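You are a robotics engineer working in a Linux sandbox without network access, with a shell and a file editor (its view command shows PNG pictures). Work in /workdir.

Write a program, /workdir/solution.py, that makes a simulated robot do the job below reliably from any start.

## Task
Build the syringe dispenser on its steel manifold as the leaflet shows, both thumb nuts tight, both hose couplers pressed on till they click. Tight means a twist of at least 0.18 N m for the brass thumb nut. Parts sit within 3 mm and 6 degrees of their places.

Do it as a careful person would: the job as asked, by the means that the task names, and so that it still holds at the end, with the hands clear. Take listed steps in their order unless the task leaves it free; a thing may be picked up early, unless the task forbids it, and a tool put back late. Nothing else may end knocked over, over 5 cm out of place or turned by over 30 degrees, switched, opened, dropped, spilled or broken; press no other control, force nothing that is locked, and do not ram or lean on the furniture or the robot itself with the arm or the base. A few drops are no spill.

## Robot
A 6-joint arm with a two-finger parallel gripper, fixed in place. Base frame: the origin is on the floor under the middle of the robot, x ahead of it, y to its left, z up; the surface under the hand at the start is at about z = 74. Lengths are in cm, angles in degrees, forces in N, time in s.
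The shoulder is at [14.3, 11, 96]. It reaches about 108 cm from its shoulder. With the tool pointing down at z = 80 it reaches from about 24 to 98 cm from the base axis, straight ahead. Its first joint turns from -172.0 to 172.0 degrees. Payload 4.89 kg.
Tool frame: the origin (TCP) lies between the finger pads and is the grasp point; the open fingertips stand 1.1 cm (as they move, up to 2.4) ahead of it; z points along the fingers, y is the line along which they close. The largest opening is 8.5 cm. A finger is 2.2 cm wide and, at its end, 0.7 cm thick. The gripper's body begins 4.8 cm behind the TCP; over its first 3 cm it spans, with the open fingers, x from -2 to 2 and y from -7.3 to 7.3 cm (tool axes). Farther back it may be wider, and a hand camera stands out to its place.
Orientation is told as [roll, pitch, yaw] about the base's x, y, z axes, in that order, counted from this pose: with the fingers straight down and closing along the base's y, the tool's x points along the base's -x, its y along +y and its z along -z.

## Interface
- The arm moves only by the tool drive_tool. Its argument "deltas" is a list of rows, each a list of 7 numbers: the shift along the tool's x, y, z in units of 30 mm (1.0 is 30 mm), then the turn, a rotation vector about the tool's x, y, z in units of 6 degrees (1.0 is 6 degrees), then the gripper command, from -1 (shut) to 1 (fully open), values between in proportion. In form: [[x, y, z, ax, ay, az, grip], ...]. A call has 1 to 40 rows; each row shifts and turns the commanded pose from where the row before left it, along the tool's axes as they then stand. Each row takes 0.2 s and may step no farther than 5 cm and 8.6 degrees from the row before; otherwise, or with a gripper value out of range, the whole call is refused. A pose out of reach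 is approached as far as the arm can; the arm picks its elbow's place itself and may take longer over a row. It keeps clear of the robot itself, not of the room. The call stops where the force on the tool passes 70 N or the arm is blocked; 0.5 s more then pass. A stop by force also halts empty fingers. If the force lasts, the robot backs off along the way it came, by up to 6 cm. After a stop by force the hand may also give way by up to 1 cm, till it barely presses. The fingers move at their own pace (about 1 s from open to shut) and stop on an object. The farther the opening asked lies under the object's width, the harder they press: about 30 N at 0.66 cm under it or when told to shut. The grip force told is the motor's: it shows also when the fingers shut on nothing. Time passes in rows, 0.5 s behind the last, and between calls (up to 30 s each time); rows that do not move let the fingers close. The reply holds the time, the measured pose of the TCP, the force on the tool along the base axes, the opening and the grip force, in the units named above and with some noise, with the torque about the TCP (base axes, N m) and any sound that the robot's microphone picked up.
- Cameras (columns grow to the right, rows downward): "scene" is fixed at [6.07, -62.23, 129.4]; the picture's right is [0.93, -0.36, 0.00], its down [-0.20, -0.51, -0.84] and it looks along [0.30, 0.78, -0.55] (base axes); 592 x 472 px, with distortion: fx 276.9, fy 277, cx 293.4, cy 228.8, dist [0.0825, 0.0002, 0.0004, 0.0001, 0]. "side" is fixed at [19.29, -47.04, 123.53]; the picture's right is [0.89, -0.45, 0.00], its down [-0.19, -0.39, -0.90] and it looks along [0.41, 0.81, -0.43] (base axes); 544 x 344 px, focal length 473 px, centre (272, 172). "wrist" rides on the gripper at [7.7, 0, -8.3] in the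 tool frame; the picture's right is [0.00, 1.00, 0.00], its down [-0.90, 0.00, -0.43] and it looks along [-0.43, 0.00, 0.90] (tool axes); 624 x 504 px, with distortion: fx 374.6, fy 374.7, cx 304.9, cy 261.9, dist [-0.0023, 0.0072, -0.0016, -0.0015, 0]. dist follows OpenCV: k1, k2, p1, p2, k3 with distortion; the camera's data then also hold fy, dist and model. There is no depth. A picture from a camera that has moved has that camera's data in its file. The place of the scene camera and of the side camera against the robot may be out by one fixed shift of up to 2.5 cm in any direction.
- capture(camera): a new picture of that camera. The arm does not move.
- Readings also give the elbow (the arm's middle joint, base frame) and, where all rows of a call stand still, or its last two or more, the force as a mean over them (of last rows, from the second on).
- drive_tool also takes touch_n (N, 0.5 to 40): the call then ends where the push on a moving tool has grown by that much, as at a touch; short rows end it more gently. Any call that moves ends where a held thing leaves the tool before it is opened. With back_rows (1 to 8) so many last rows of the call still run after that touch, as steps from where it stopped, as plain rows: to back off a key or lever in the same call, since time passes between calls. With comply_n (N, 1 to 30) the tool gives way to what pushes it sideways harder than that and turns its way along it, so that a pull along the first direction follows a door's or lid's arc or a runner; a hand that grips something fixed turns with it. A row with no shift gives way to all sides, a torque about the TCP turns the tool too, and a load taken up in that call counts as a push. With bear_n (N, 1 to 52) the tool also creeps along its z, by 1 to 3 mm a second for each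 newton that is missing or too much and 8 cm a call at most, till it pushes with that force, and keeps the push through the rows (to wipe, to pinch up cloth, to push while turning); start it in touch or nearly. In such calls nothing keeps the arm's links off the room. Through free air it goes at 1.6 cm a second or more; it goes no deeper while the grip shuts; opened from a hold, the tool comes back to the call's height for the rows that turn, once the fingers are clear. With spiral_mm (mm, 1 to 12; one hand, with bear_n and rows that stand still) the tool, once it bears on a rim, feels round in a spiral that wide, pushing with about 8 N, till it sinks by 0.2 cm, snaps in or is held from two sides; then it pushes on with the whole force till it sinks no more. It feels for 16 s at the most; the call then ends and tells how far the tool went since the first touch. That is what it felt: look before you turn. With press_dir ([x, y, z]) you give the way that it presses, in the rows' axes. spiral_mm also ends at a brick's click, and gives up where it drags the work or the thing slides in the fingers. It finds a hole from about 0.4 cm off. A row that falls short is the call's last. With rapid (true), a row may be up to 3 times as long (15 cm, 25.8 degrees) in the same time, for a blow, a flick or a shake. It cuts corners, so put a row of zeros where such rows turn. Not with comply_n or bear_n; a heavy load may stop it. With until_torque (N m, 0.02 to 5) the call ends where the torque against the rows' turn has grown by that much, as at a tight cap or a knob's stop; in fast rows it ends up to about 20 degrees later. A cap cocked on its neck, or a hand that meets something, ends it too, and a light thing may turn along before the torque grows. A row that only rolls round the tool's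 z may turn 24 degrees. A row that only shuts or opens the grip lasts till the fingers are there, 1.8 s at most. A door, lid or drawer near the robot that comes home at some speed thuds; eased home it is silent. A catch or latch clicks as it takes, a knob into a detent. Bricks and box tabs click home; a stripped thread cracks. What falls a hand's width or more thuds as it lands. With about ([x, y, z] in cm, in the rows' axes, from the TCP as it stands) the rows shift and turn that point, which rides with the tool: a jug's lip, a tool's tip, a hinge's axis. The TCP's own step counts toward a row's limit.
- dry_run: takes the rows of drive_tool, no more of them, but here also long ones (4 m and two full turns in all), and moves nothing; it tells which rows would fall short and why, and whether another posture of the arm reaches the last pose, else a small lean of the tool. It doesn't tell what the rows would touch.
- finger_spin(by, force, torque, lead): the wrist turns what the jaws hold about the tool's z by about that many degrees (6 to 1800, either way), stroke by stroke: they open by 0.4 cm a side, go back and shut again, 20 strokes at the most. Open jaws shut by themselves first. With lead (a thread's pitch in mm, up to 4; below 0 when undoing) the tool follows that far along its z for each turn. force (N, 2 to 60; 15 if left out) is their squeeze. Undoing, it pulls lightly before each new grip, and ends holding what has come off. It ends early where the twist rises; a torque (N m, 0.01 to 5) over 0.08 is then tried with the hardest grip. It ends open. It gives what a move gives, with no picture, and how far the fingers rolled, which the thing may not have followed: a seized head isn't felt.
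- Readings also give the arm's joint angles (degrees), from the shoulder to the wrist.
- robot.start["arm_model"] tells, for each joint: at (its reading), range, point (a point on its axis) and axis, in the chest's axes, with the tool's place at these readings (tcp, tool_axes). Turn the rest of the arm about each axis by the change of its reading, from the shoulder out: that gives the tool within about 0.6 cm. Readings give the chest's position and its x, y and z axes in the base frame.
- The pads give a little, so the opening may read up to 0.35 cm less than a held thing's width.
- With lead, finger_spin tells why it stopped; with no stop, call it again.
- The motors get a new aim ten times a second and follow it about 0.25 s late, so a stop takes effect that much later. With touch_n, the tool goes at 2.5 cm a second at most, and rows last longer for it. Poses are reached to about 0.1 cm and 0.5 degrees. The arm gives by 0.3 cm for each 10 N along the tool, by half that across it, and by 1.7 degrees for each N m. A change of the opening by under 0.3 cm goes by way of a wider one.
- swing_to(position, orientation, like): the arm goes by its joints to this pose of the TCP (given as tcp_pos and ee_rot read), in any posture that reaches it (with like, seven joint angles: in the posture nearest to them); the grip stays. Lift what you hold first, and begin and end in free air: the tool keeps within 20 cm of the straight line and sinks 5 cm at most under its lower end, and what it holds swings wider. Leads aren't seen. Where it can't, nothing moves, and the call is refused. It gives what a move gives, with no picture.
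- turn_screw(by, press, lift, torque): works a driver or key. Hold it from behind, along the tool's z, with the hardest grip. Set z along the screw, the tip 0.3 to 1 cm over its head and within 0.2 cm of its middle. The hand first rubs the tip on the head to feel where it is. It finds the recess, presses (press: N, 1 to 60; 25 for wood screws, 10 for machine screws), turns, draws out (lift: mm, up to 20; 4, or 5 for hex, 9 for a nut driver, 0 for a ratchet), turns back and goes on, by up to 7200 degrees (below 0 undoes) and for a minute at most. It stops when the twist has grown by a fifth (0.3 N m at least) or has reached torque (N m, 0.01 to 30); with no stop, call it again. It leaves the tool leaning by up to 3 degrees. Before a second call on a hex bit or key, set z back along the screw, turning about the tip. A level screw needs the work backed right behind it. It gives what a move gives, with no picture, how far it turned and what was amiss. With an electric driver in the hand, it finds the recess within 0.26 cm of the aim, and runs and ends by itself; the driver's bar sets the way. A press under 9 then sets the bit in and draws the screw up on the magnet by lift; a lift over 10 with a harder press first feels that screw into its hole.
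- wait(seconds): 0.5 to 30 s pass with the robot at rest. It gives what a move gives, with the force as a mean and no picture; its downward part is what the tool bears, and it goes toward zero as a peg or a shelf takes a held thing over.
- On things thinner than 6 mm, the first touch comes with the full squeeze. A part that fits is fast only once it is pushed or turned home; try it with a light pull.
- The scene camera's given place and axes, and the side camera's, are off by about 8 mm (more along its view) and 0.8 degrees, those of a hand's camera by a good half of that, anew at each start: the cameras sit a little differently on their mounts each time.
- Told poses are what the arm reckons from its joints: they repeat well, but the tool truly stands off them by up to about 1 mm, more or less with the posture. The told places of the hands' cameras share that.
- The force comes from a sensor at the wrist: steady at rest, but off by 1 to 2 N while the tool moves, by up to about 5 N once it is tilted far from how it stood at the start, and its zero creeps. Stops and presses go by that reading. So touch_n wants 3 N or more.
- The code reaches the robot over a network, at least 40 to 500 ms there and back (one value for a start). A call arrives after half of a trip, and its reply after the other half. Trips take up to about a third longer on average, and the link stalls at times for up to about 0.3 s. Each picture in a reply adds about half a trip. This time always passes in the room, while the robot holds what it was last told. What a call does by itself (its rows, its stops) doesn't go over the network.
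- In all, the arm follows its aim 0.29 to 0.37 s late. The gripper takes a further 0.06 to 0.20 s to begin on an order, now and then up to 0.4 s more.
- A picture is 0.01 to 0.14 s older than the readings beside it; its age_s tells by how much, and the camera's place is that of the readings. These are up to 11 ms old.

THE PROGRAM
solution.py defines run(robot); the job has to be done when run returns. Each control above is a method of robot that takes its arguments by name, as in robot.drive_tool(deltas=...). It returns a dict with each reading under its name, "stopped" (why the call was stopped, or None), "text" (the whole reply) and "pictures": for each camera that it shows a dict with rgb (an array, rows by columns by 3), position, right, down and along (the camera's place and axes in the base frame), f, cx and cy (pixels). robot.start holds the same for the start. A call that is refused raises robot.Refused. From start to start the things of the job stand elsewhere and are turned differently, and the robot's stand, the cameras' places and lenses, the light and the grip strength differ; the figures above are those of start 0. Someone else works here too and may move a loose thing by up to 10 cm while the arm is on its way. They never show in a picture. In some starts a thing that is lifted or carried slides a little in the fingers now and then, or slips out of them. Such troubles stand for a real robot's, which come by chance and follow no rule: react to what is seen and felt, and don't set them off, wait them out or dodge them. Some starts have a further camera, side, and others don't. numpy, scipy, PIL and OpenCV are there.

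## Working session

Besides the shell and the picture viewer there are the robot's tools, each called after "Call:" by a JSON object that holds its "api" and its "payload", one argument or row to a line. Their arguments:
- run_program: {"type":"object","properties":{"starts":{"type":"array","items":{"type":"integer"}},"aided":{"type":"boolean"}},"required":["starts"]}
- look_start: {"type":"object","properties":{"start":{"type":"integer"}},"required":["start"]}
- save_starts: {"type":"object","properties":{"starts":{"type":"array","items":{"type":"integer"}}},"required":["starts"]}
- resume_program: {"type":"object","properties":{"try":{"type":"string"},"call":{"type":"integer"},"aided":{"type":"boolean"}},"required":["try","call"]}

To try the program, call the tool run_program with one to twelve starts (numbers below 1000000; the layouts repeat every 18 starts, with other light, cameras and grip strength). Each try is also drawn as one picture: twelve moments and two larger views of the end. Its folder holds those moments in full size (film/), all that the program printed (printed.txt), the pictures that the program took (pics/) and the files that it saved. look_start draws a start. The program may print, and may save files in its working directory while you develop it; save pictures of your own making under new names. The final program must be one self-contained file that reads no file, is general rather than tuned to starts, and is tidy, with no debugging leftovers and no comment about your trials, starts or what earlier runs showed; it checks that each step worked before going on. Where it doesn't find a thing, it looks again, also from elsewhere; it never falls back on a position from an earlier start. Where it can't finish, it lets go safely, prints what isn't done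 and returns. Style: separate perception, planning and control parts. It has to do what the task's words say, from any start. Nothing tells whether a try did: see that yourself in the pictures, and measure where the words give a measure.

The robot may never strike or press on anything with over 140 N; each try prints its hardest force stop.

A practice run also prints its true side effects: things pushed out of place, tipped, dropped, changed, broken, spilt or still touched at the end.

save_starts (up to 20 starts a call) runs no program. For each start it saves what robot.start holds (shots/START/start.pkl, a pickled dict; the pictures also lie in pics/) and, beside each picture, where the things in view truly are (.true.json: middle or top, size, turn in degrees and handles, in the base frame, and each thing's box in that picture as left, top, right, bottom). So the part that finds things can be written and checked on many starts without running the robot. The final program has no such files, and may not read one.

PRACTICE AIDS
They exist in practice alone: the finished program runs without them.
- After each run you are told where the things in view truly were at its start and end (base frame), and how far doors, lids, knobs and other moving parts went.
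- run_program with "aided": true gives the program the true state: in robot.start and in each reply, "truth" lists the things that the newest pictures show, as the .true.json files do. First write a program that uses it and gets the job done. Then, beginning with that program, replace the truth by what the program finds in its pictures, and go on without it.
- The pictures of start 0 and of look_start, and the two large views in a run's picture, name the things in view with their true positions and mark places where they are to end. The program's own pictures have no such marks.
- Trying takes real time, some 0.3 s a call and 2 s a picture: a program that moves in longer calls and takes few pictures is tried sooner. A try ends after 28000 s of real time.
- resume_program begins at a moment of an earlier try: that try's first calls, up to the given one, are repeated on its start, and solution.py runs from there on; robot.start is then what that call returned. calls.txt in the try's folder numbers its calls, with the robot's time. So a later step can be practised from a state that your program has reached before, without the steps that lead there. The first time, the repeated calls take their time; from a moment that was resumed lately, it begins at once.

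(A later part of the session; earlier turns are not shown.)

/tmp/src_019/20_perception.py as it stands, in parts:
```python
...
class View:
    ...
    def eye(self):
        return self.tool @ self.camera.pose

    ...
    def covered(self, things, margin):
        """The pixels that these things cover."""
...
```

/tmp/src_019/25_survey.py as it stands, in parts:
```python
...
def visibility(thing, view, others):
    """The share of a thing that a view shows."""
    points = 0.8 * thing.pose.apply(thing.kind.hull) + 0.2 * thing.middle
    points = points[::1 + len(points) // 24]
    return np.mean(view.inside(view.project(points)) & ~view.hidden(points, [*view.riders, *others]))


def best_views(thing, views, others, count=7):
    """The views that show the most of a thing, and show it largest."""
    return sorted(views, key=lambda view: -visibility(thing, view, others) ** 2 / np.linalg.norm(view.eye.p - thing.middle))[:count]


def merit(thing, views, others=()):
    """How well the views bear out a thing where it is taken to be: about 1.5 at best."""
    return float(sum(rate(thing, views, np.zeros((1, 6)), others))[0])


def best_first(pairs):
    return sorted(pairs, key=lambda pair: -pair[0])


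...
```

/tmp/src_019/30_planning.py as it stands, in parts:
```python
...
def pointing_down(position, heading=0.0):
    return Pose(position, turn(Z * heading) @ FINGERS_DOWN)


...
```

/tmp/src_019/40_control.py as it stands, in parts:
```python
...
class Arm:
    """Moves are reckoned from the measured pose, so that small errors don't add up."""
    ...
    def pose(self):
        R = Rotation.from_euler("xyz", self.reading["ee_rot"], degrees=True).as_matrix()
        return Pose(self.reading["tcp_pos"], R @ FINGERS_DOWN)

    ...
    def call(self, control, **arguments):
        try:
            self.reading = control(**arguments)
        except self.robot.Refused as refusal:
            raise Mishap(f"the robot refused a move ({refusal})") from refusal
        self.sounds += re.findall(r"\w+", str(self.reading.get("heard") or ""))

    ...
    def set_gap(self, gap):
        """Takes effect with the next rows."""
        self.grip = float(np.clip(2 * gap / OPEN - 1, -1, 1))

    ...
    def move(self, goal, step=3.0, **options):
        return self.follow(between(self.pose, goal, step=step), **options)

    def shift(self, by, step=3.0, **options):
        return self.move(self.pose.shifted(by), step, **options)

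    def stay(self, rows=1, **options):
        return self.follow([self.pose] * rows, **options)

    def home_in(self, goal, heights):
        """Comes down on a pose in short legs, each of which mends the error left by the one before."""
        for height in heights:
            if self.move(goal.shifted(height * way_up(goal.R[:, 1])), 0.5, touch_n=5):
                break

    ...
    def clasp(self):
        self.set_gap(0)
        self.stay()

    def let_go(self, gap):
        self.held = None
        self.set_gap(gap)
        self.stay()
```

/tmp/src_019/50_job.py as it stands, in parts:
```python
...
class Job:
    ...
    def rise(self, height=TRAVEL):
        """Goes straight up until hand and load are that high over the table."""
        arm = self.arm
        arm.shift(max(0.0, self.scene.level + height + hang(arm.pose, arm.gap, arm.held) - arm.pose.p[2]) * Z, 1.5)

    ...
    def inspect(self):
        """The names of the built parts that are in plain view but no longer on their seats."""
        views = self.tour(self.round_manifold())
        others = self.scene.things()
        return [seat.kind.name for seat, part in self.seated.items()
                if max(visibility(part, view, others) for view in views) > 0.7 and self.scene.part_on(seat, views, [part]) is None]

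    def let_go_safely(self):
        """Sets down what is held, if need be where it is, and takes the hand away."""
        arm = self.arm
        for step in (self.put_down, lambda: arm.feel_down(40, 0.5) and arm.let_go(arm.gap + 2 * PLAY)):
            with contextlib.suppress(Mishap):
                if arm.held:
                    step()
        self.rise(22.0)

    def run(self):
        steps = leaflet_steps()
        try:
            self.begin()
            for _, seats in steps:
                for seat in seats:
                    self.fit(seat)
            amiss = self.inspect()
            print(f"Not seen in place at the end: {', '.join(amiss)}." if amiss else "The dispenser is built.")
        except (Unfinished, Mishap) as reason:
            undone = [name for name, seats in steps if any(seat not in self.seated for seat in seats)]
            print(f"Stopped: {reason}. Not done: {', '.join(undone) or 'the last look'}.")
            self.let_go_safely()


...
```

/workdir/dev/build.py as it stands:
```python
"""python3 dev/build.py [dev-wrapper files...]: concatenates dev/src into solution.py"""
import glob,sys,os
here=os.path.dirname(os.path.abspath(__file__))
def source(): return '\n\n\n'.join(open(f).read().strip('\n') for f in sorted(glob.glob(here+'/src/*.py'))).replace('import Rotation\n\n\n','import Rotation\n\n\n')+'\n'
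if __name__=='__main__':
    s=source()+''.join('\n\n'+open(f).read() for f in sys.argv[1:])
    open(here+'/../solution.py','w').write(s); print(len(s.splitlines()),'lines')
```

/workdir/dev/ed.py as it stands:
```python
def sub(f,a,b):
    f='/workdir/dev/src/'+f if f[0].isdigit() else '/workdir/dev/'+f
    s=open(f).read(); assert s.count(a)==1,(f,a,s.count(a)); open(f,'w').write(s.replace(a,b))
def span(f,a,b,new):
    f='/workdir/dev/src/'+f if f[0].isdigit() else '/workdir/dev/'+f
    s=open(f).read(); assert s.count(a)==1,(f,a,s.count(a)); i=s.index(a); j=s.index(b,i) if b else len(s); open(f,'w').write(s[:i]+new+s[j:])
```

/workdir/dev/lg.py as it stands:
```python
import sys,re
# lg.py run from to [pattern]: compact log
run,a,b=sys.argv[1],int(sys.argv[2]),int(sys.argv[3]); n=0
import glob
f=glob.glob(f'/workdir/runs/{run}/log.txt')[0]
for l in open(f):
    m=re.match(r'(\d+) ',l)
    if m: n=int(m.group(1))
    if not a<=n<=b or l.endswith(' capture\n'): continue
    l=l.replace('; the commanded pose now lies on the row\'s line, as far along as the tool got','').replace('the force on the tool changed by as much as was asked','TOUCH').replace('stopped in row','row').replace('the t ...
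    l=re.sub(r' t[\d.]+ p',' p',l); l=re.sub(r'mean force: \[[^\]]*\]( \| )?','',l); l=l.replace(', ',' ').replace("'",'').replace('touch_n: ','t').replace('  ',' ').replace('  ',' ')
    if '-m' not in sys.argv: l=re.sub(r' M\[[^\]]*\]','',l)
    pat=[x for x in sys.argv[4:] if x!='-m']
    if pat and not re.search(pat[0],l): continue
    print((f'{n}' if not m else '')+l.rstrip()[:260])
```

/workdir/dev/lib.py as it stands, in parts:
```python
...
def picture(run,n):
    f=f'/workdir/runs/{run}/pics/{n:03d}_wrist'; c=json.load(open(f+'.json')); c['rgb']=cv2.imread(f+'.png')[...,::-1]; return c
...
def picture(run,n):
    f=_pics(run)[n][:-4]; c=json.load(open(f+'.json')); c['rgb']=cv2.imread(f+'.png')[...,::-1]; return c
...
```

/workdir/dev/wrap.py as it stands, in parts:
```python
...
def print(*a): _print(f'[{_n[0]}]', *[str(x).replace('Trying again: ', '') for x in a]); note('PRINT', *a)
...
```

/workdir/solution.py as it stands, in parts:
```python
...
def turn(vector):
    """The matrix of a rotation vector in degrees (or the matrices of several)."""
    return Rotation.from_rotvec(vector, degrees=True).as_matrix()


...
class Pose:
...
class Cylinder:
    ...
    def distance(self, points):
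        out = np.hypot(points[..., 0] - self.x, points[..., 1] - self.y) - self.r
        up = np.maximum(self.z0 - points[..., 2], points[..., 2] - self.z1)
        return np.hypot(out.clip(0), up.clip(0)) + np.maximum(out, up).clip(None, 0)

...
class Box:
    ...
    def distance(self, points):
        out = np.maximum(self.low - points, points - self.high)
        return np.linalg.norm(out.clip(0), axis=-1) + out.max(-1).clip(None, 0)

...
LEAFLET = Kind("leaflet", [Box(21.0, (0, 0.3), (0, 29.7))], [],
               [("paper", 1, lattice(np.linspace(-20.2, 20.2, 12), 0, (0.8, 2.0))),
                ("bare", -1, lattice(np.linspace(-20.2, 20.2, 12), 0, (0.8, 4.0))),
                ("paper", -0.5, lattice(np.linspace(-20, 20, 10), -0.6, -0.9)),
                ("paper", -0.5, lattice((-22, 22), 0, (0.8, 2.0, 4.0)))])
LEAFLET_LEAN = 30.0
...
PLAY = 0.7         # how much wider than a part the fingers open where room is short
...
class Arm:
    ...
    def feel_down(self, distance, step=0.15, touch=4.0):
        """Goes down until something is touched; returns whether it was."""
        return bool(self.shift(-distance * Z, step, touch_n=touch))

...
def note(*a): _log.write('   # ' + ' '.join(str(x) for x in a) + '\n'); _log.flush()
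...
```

View /workdir/runs/020_start3011/film.png

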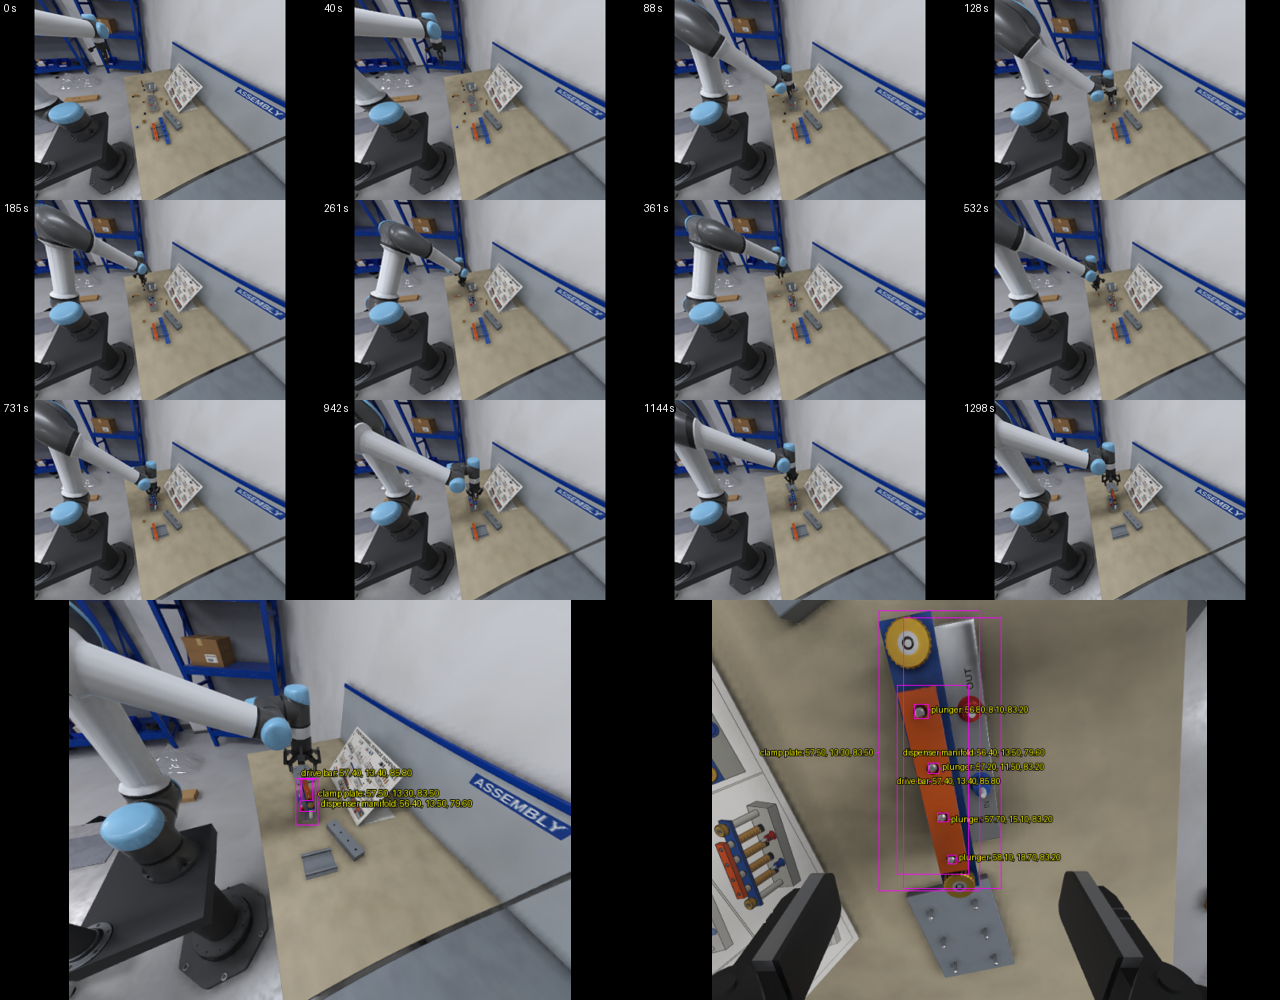

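```bash
cd /workdir/dev; python3 lg.py 020_start3011 345 356 | cut -c1-220
```

```text
345 1r [-0.1 0.01 -0.1 ] g4.6 p[56.42 -16.0 85.09] e[-0.1 0.2 85.1] F[0.8 -0.2 -0.5] g4.64/0.2
345 # GRASP lean 0 gap 4.6 room 0.88
346 14r [-0.02 0.04 6.83] g4.6 {t5} p[56.45 -16.0 78.26] e[-0.2 0.2 85.1] F[0.4 -0.1 0.4] g4.64/0.1
347 2r [-0.01 0.07 0.8 ] g4.6 {t5} p[56.39 -15.97 77.43] e[-0.1 0.2 85.1] F[0.7 0.3 0.2] g4.64/0.1
348 1r [0. 0. 0.] g0.0 p[56.42 -15.98 77.45] e[0.2 -0.2 85.1] F[0.4 0.7 0.7] g3.2/37.4
349 # in hand was [0.02 0. 1.93] -0.2
349 # slid 0.72 [-0.08 0. 0. ] swung 0.8 -0.4
349 # in hand now [0.02 0. 1.93] -0.2 ok True
350 3r [-0.01 0.01 -1.8 ] g0.0 {t15} p[56.36 -15.96 79.24] e[0.2 -0.3 85.1] F[0.5 0.5 -1.2] g3.2/37.9
350 # MOUNT clamp plate (0 1.0 9.2)
350 # placing room 1.25
351 13r [-29.28 1.98 -10.98] g0.0 p[57.21 4.8 89.24] e[0.1 0.3 83.2] F[0.9 0.7 0.0] g0.0/30.8 heard: thud | row 12: the held thing left the tool; the commanded pose is now the measured one
351 # PRINT Trying again: the clamp plate is not in the fingers.
352 2r [ 0.01 0. -1.6 ] g0.0 p[57.22 4.57 90.85] e[0.0 0.4 83.2] F[1.1 -0.2 -0.8] g0.0/30.8
353 23r [ -0.01 0.14 -10.15] g8.5 p[57.22 4.86 100.98] e[-0.1 0.1 -95.2] F[0.9 0.2 -0.7] g8.51/0.1
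355 26r [-0.02 -0.02 -0.02] g8.5 p[57.21 4.86 101.01] e[0.0 -0.2 104.7] F[0.5 0.4 -0.4] g8.51/0.1
```

```bash
cd /workdir/dev; python3 lg.py 020_start3019 368 376 | cut -c1-200; sed -n 366,378p ../runs/020_start3019/calls.txt | cut -c1-160; cat > nuttest.py <<'E'
np.set_printoptions(precision=3, suppress=True)
def run(robot):
    arm = Arm.__new__(Arm); arm.robot, arm.reading, arm.grip, arm.held, arm.sounds = robot, robot.start, 0.0, None, []
    print(arm.pose.p, arm.gap)
    for x, y, z, heading in ((62.58, 18.78, 86.7, -77.0), (68.05, 35.87, 86.7, -75.0)):
        arm.set_gap(3.8)
        arm.shift((92 - arm.pose.p[2]) * Z)
        arm.move(pointing_down((x, y, 92), heading))
        arm.home_in(pointing_down((x, y, z), heading), (2.0, 0.8, 0.0))
        arm.clasp(); arm.stay(3)
        m0, h0 = arm.reading['moment'][2], arm.reading['ee_rot'][2]
        print('nut', arm.pose.p, 'gap', arm.gap, 'grip', arm.reading['grasp_force'], 'm0', m0)
        for sign in (1, -1):
            out = []
            for _ in range(14 if sign > 0 else 26):
                arm.call(robot.drive_tool, deltas=[[0, 0, 0, 0, 0, sign * 0.25, -1]] + [[0, 0, 0, 0, 0, 0, -1]] * 2)
                m = arm.reading['moment'][2] - m0
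                out.append((round(h0 - arm.reading['ee_rot'][2], 1), round(m, 2)))
                if sign > 0 and abs(m) > 0.24: break
            print(sign, out)
        arm.let_go(3.8)
E
python3 build.py nuttest.py
```

```text
368 1r [-0. -0. -0.25] g3.8 p[68.03 35.84 86.85] e[-1.0 -0.3 -126.9] F[0.0 0.6 0.2] g3.82/0.1
369 finger_spin {by: 1800 force: 20 torque: 0.25 lead: 0.8} p[68.06 35.87 86.73] e[-0.8 0.4 -74.2] F[0.0 0.1 0.0] g3.82/0.1 fingers rolled: 315.0 | strokes: 4 | stopped: the twist at the wrist rose to
370 1r [0. 0. 0.] g3.3 p[68.05 35.87 86.73] e[-0.8 0.4 -74.2] F[0.4 0.3 0.3] g3.28/0.1
371 3r [ 0.03 -0.06 -3.99] g3.3 p[68.07 35.89 90.76] e[-0.7 0.4 -74.2] F[0.2 0.1 0.7] g3.28/0.1
372 1r [0. 0. 0.] g5.5 p[68.07 35.89 90.78] e[-0.7 0.4 -74.2] F[0.2 0.1 0.7] g5.47/0.1
373 # confirm thumb nut 0.75 1.89 [0.01 0.02 0.1 ]
373 # PICK plunger [69.49 6.49 74.35] [0. 0. 1.]
374 13r [-28.44 -7.56 4.84] g8.5 p[69.42 6.43 85.79] e[0.1 0.2 -70.3] F[-0.8 0.3 0.7] g8.5/0.0
375 # part at [69.52 6.44 77.7 ] strangers False
376 1r [-0.02 0.1 -0.08] g3.0 p[69.53 6.48 85.82] e[0.0 0.1 -69.8] F[-0.3 0.1 0.4] g3.02/0.1
376 # GRASP lean 0 gap 3.0 room 1.47
366 785.8 s finger_spin
367 849.1 s finger_spin
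368 850.0 s drive_tool
369 886.6 s finger_spin
370 887.7 s drive_tool
371 889.0 s drive_tool
372 890.3 s drive_tool
373 890.4 s capture
374 894.6 s drive_tool
375 894.7 s capture
376 895.8 s drive_tool
377 898.2 s drive_tool
378 899.5 s drive_tool
2021 lines
```

Call:
{"api": "resume_program", "payload": {
  "try": "020_start3019",
  "call": 372
}}

```text
start 3019: the program ran to its end; ended at 1002 s after 84 calls; force stops 0; side effects: none; picture: runs/021_start3019/film.png
truly, at the start (base frame, cm): dispenser manifold middle [66.3, 27.0, 79.6], turned 73.0 degrees; seal ring middle [50.3, 61.3, 74.5], turned -82.0 degrees; amber barrel middle [70.3, 65.3, 77.2], turned -24.0 degrees; plunger middle [69.6, 6.5, 77.8], turned -92.0 degrees; seal ring middle [47.6, 29.7, 74.5], turned -9.0 degrees; amber barrel middle [74.5, 55.9, 77.2], turned -24.0 degrees; plunger middle [69.4, 1.9, 77.8], turned -92.0 degrees; seal ring middle [49.2, 38.4, 74.5], turned 10.0 degrees; amber barrel middle [57.2, 70.0, 77.2], turned 106.0 degrees; plunger middle [69.3, -2.7, 77.8], turned -92.0 degrees; seal ring middle [56.8, 41.2, 74.5], turned -75.0 degrees; amber barrel middle [74.5, 41.5, 77.2], turned -69.0 degrees; plunger middle [69.1, -7.3, 77.8], turned -92.0 degrees; clamp plate middle [58.8, -1.7, 75.9], turned -112.0 degrees; drive bar middle [52.3, 0.9, 76.1], turned -112.0 degrees; spacer sleeve middle [63.8, 48.1, 78.5], turned -96.0 degrees
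truly, at the end (base frame, cm): dispenser manifold middle [66.3, 27.0, 79.6], turned 72.0 degrees; seal ring middle [66.9, 32.5, 77.1], turned -31.0 degrees; amber barrel middle [65.8, 29.1, 80.7], turned -22.0 degrees; plunger middle [69.6, 6.5, 77.8], turned -92.0 degrees; seal ring middle [64.8, 25.6, 77.1], turned -16.0 degrees; amber barrel middle [64.8, 25.6, 80.7], turned -21.0 degrees; plunger middle [69.4, 1.9, 77.8], turned -92.0 degrees; seal ring middle [65.9, 29.0, 77.1], turned 14.0 degrees; amber barrel middle [66.9, 32.5, 80.7], turned 109.0 degrees; plunger middle [69.3, -2.7, 77.8], turned -92.0 degrees; seal ring middle [63.7, 22.2, 77.1], turned -23.0 degrees; amber barrel middle [63.7, 22.2, 80.7], turned -68.0 degrees; plunger middle [69.1, -7.3, 77.8], turned -92.0 degrees; clamp plate middle [65.3, 27.2, 83.5], turned -108.0 degrees; drive bar middle [52.3, 0.9, 76.1], turned -112.0 degrees; spacer sleeve middle [68.0, 35.9, 79.9], turned -95.0 degrees
[68.06 35.88 90.77] 5.47
nut [62.57 18.78 86.72] gap 2.56 grip 30.4 m0 0.04
1 [(1.1, 0.22), (2.8, 0.24)]
-1 [(1.9, -0.15), (0.5, -0.1), (-1.0, -0.12), (-2.6, -0.11), (-4.1, -0.07), (-5.6, -0.04), (-7.3, -0.03), (-8.8, -0.08), (-10.1, -0.16), (-11.4, -0.21), (-12.8, -0.24), (-14.4, -0.25), (-15.8, -0.31), (-17.2, -0.28), (-19.0, -0.19), (-20.2, -0.17), (-22.1, -0.17), (-23.4, -0.13), (-25.0, -0.17), (-26.4, -0.16), (-28.2, -0.13), (-29.6, -0.14), (-31.0, -0.12), (-32.6, -0.1), (-34.1, -0.06), (-35.5, -0.07)]
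nut [68.05 35.86 86.73] gap 2.59 grip 30.9 m0 0.03
1 [(1.1, 0.21), (2.3, 0.19), (4.0, 0.17), (5.6, 0.2), (6.9, 0.15), (8.8, 0.16), (10.1, 0.12), (11.5, 0.17), (13.0, 0.09), (14.6, 0.09), (16.1, 0.06), (17.9, 0.04), (19.4, 0.02), (20.9, -0.01)]
-1 [(19.9, -0.25), (18.3, -0.23), (17.0, -0.2), (15.2, -0.19), (13.9, -0.19), (12.2, -0.15), (10.8, -0.2), (9.1, -0.1), (7.7, -0.1), (6.2, -0.09), (4.6, -0.1), (3.2, -0.08), (1.6, -0.11), (0.1, -0.07), (-1.3, -0.07), (-2.8, -0.07), (-4.5, -0.06), (-6.0, -0.06), (-7.5, -0.08), (-9.1, -0.07), (-10.5, -0.05), (-12.1, -0.05), (-13.5, -0.05), (-15.0, -0.06), (-16.5, -0.05), (-18.1, -0.06)]
```

```bash
cd /workdir/dev; rm -rf /tmp/src_noted; cp -r src /tmp/src_noted; grep -n "note(" src/*.py | cut -c1-90; sed -i '/^ *note(/d' src/25_survey.py; python3 - <<'E'
from ed import *
span('50_job.py','''    def let_go_safely(self):''','''    def run(self):''','''    def set_down_on_the_spot(self):
        if self.arm.feel_down(40, 0.5):
            self.arm.let_go(self.arm.gap + 2 * PLAY)

    def let_go_safely(self):
        """Sets down what is held, if need be where it is, and takes the hand away."""
        for step in (self.put_down, self.set_down_on_the_spot):
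            with contextlib.suppress(Mishap):
                if self.arm.held:
                    step()
        with contextlib.suppress(Mishap):
            self.rise(22.0)

''')
sub('50_job.py','''if max(visibility(part, view, others) for view in views) > 0.7 and''','''if any(visibility(part, view, others) > 0.7 for view in views) and''')
E
python3 build.py; cd ..; grep -n "note\|open(\|pickle\|truth\|TODO\|debug" solution.py; python3 -m pyflakes solution.py 2>&1 | head; awk 'length>130' solution.py | wc -l; awk '{ if (length>m) m=length } END {print m}' solution.py; python3 - <<'E'
import ast,collections,re
s=open('/workdir/solution.py').read(); t=ast.parse(s)
names=[n.name for n in ast.walk(t) if isinstance(n,(ast.FunctionDef,ast.ClassDef))]+[x.id for n in t.body if isinstance(n,ast.Assign) for tt in n.targets for x in ast.walk(tt) if isinstance(x,ast.Name)]
print([n for n in names if len(re.findall(r'\b'+n+r'\b',s))<2 and not n.startswith('__')])
E
```

```text
src/25_survey.py:213:        note('confirm', seat.kind.name, round(share, 2), round(merit(
src/25_survey.py:368:            note('refind', fit.__name__, [(round(float(w), 2), t.axis
src/25_survey.py:432:    note('slid', round(slid[0], 2), slid[1].p - held.pose.p, 'swung',
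1999 lines
python3.13: No module named pyflakes
6
134
[]
```

```bash
cd /workdir/dev; awk 'length>126 {print FILENAME":"FNR": "$0}' src/*.py; sed -n 1,12p src/25_survey.py; grep -n "#" src/*.py | grep -v "# ===\|# ----" | cut -c1-190
```

```text
src/20_perception.py:90:         maps = cv2.initUndistortRectifyMap(self.K, np.array(picture.get("dist", np.zeros(5))), None, self.K, self.size, cv2.CV_32FC1)
src/25_survey.py:48:         self.free = [cv2.warpPerspective(ground, self.mapping(view, 0.0), view.size) * ~view.covered([*view.riders, *screens], 3)
src/25_survey.py:114:     return sorted(views, key=lambda view: -visibility(thing, view, others) ** 2 / np.linalg.norm(view.eye.p - thing.middle))[:count]
src/25_survey.py:247:         return len(clear) < len(views) and merit(thing, best_views(thing, clear, others), others) < 0.7 * thing.kind.convincing
src/25_survey.py:278:         cards = [Thing(LEAFLET_CARD, thing.pose @ Pose(R=turn(X * LEAFLET_LEAN))) for thing in screens if thing.kind is LEAFLET]
src/30_planning.py:54:     return [Pose(start.p + t * (end.p - start.p), turn(lean0 + t * (lean1 - lean0)) @ turn(Z * (heading0 + t * swing)) @ FINGERS_DOWN)
src/30_planning.py:99:         return [pinch(np.r_[point[:2], max(point[2] - 0.8, table + 0.12)], line, lean, width) for point in points for line in lines]
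src/30_planning.py:330:         room, other = best_first((-(other.distance(self.reserved[:, :3]) - self.reserved[:, 3]).min(), other) for other in others)[0]
src/30_planning.py:361:             tools = [pointing_down(spot, heading) @ Pose(R=turn(X * tipping) @ turn(Y * lean)) for heading in range(0, 360, 20)]
src/50_job.py:368:                 if any(visibility(part, view, others) > 0.7 for view in views) and self.scene.part_on(seat, views, [part]) is None]
def standing(height=0.0, headings=(0,)):
    """Upright poses over the origin."""
    return [Pose((0, 0, height), turn(Z * heading)) for heading in headings]


def tilted(kind, tilt, height, step):
    """Poses at headings a step apart, with the middle over the origin and the lowest point at that height."""
    R = turn(tilt)
    pose = Pose((*-R[:2] @ kind.middle, height - (kind.hull @ R[2]).min()), R)
    return [Pose(R=turn(Z * heading)) @ pose for heading in range(0, 360, step)]


src/10_models.py:2:# Models
src/20_perception.py:2:# Perception
src/20_perception.py:81:    FINE = 16      # steps of a stored tone to one of the picture
src/25_survey.py:166:        self.refuted = []      # what close views have not borne out since the last survey
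src/30_planning.py:2:# Planning
src/30_planning.py:5:TRAVEL = 14.5      # height over the table that clears all things but the leaflet
src/30_planning.py:6:CARRY = 4.0        # height at which a part is carried over the open table, so that it can't fall far
src/30_planning.py:7:LOOK = 9.0         # least height of the fingertips over the table before a part has been looked at
src/30_planning.py:8:PLAY = 0.7         # how much wider than a part the fingers open where room is short
src/30_planning.py:10:# The width of each part between the fingers, and the height of the fingertips over its foot.
src/30_planning.py:264:        self.reserved = np.zeros((0, 4))      # spheres that the arm is going to need, where nothing is to be put down
src/40_control.py:2:# Control
src/50_job.py:2:# Job
src/50_job.py:11:    TWIST = 0.25       # asked of the thumb nuts, with a margin over the 0.18 N m that count as tight
src/50_job.py:12:    PITCH = 0.8        # of the studs, in mm
src/50_job.py:182:            arm.shift(0.8 * Z)      # room for the lower finger to open
src/50_job.py:249:        # Dragging its tip over the rim would swing the plunger in the fingers, so it pecks instead.
```

```bash
cd /workdir/dev; python3 - <<'E'
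from ed import *
sub('20_perception.py','''        maps = cv2.initUndistortRectifyMap(self.K, np.array(picture.get("dist", np.zeros(5))), None, self.K, self.size, cv2.CV_32FC1)
''','''        distortion = np.array(picture.get("dist", np.zeros(5)))
        maps = cv2.initUndistortRectifyMap(self.K, distortion, None, self.K, self.size, cv2.CV_32FC1)
''')
sub('25_survey.py','''view.size) * ~view.covered([*view.riders, *screens], 3)
                     for view in views]''','''view.size)
                     * ~view.covered([*view.riders, *screens], 3) for view in views]''')
sub('25_survey.py','''    return sorted(views, key=lambda view: -visibility(thing, view, others) ** 2 / np.linalg.norm(view.eye.p - thing.middle))[:count]
''','''    ranked = best_first((visibility(thing, view, others) ** 2 / np.linalg.norm(view.eye.p - thing.middle), view)
                        for view in views)
    return [view for _, view in ranked[:count]]
''')
sub('25_survey.py','''        return len(clear) < len(views) and merit(thing, best_views(thing, clear, others), others) < 0.7 * thing.kind.convincing
''','''        return (len(clear) < len(views)
                and merit(thing, best_views(thing, clear, others), others) < 0.7 * thing.kind.convincing)
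''')
sub('25_survey.py','''turn(X * LEAFLET_LEAN))) for thing in screens if thing.kind is LEAFLET]''','''turn(X * LEAFLET_LEAN)))
                 for thing in screens if thing.kind is LEAFLET]''')
sub('30_planning.py','''    return [Pose(start.p + t * (end.p - start.p), turn(lean0''','''    return [Pose(start.p + t * (end.p - start.p),
                 turn(lean0''')
sub('30_planning.py','''line, lean, width) for point in points for line in lines]''','''line, lean, width)
                for point in points for line in lines]''')
sub('30_planning.py','''        room, other = best_first((-(other.distance(self.reserved[:, :3]) - self.reserved[:, 3]).min(), other) for other in others)[0]
        return other if room > 0 else None
''','''        centres, radii = self.reserved[:, :3], self.reserved[:, 3]
        overlap, other = best_first(((radii - other.distance(centres)).max(), other) for other in others)[0]
        return other if overlap > 0 else None
''')
sub('30_planning.py','''turn(Y * lean)) for heading in range(0, 360, 20)]''','''turn(Y * lean))
                     for heading in range(0, 360, 20)]''')
sub('50_job.py','''for view in views) and self.scene.part_on''','''for view in views)
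                and self.scene.part_on''')
E
python3 t_plan.py 2>&1 | tail -2 | cut -c1-160; python3 t_far.py 5 24 2>&1 | tail -3 | cut -c1-200; python3 t_sur.py 0 1 | cut -c1-100; python3 build.py; rm -rf /tmp/src_022; cp -r src /tmp/src_022
md5sum ../solution.py
```

```text
212  barrel(L):1.62/1.4/0>[53. 22.] barrel(L):1.27/1.4/0>[58. 60.] 7s
214  barrel:1.44/1.4/10 barrel:3.00/1.4/30>[64. 46.] barrel:1.22/1.4/10 ring:3.00/1.4/10 7s
208 blue coupler [93. 34.] r 99  | (np.float64(0.6), True, 20) 3s
209 barrel [79. 22.] r 82  | (np.float64(0.36), True, 40) 4s
Counter({(True, False): 382, (True, True): 2})
tart0 3+12s  leaf:/199 mani:187/ boar:190 rest:138 rack:200 plat:215 bar:216 slee:214,206 barr:200,1
tart1 3+12s  leaf:/207 mani:197/ boar:182 rest:146 rack:206 plat:226 bar:212 slee:199,196 barr:194,1
2009 lines
9095a17fdb691d8d73c0320f4ffc7819  ../solution.py
```

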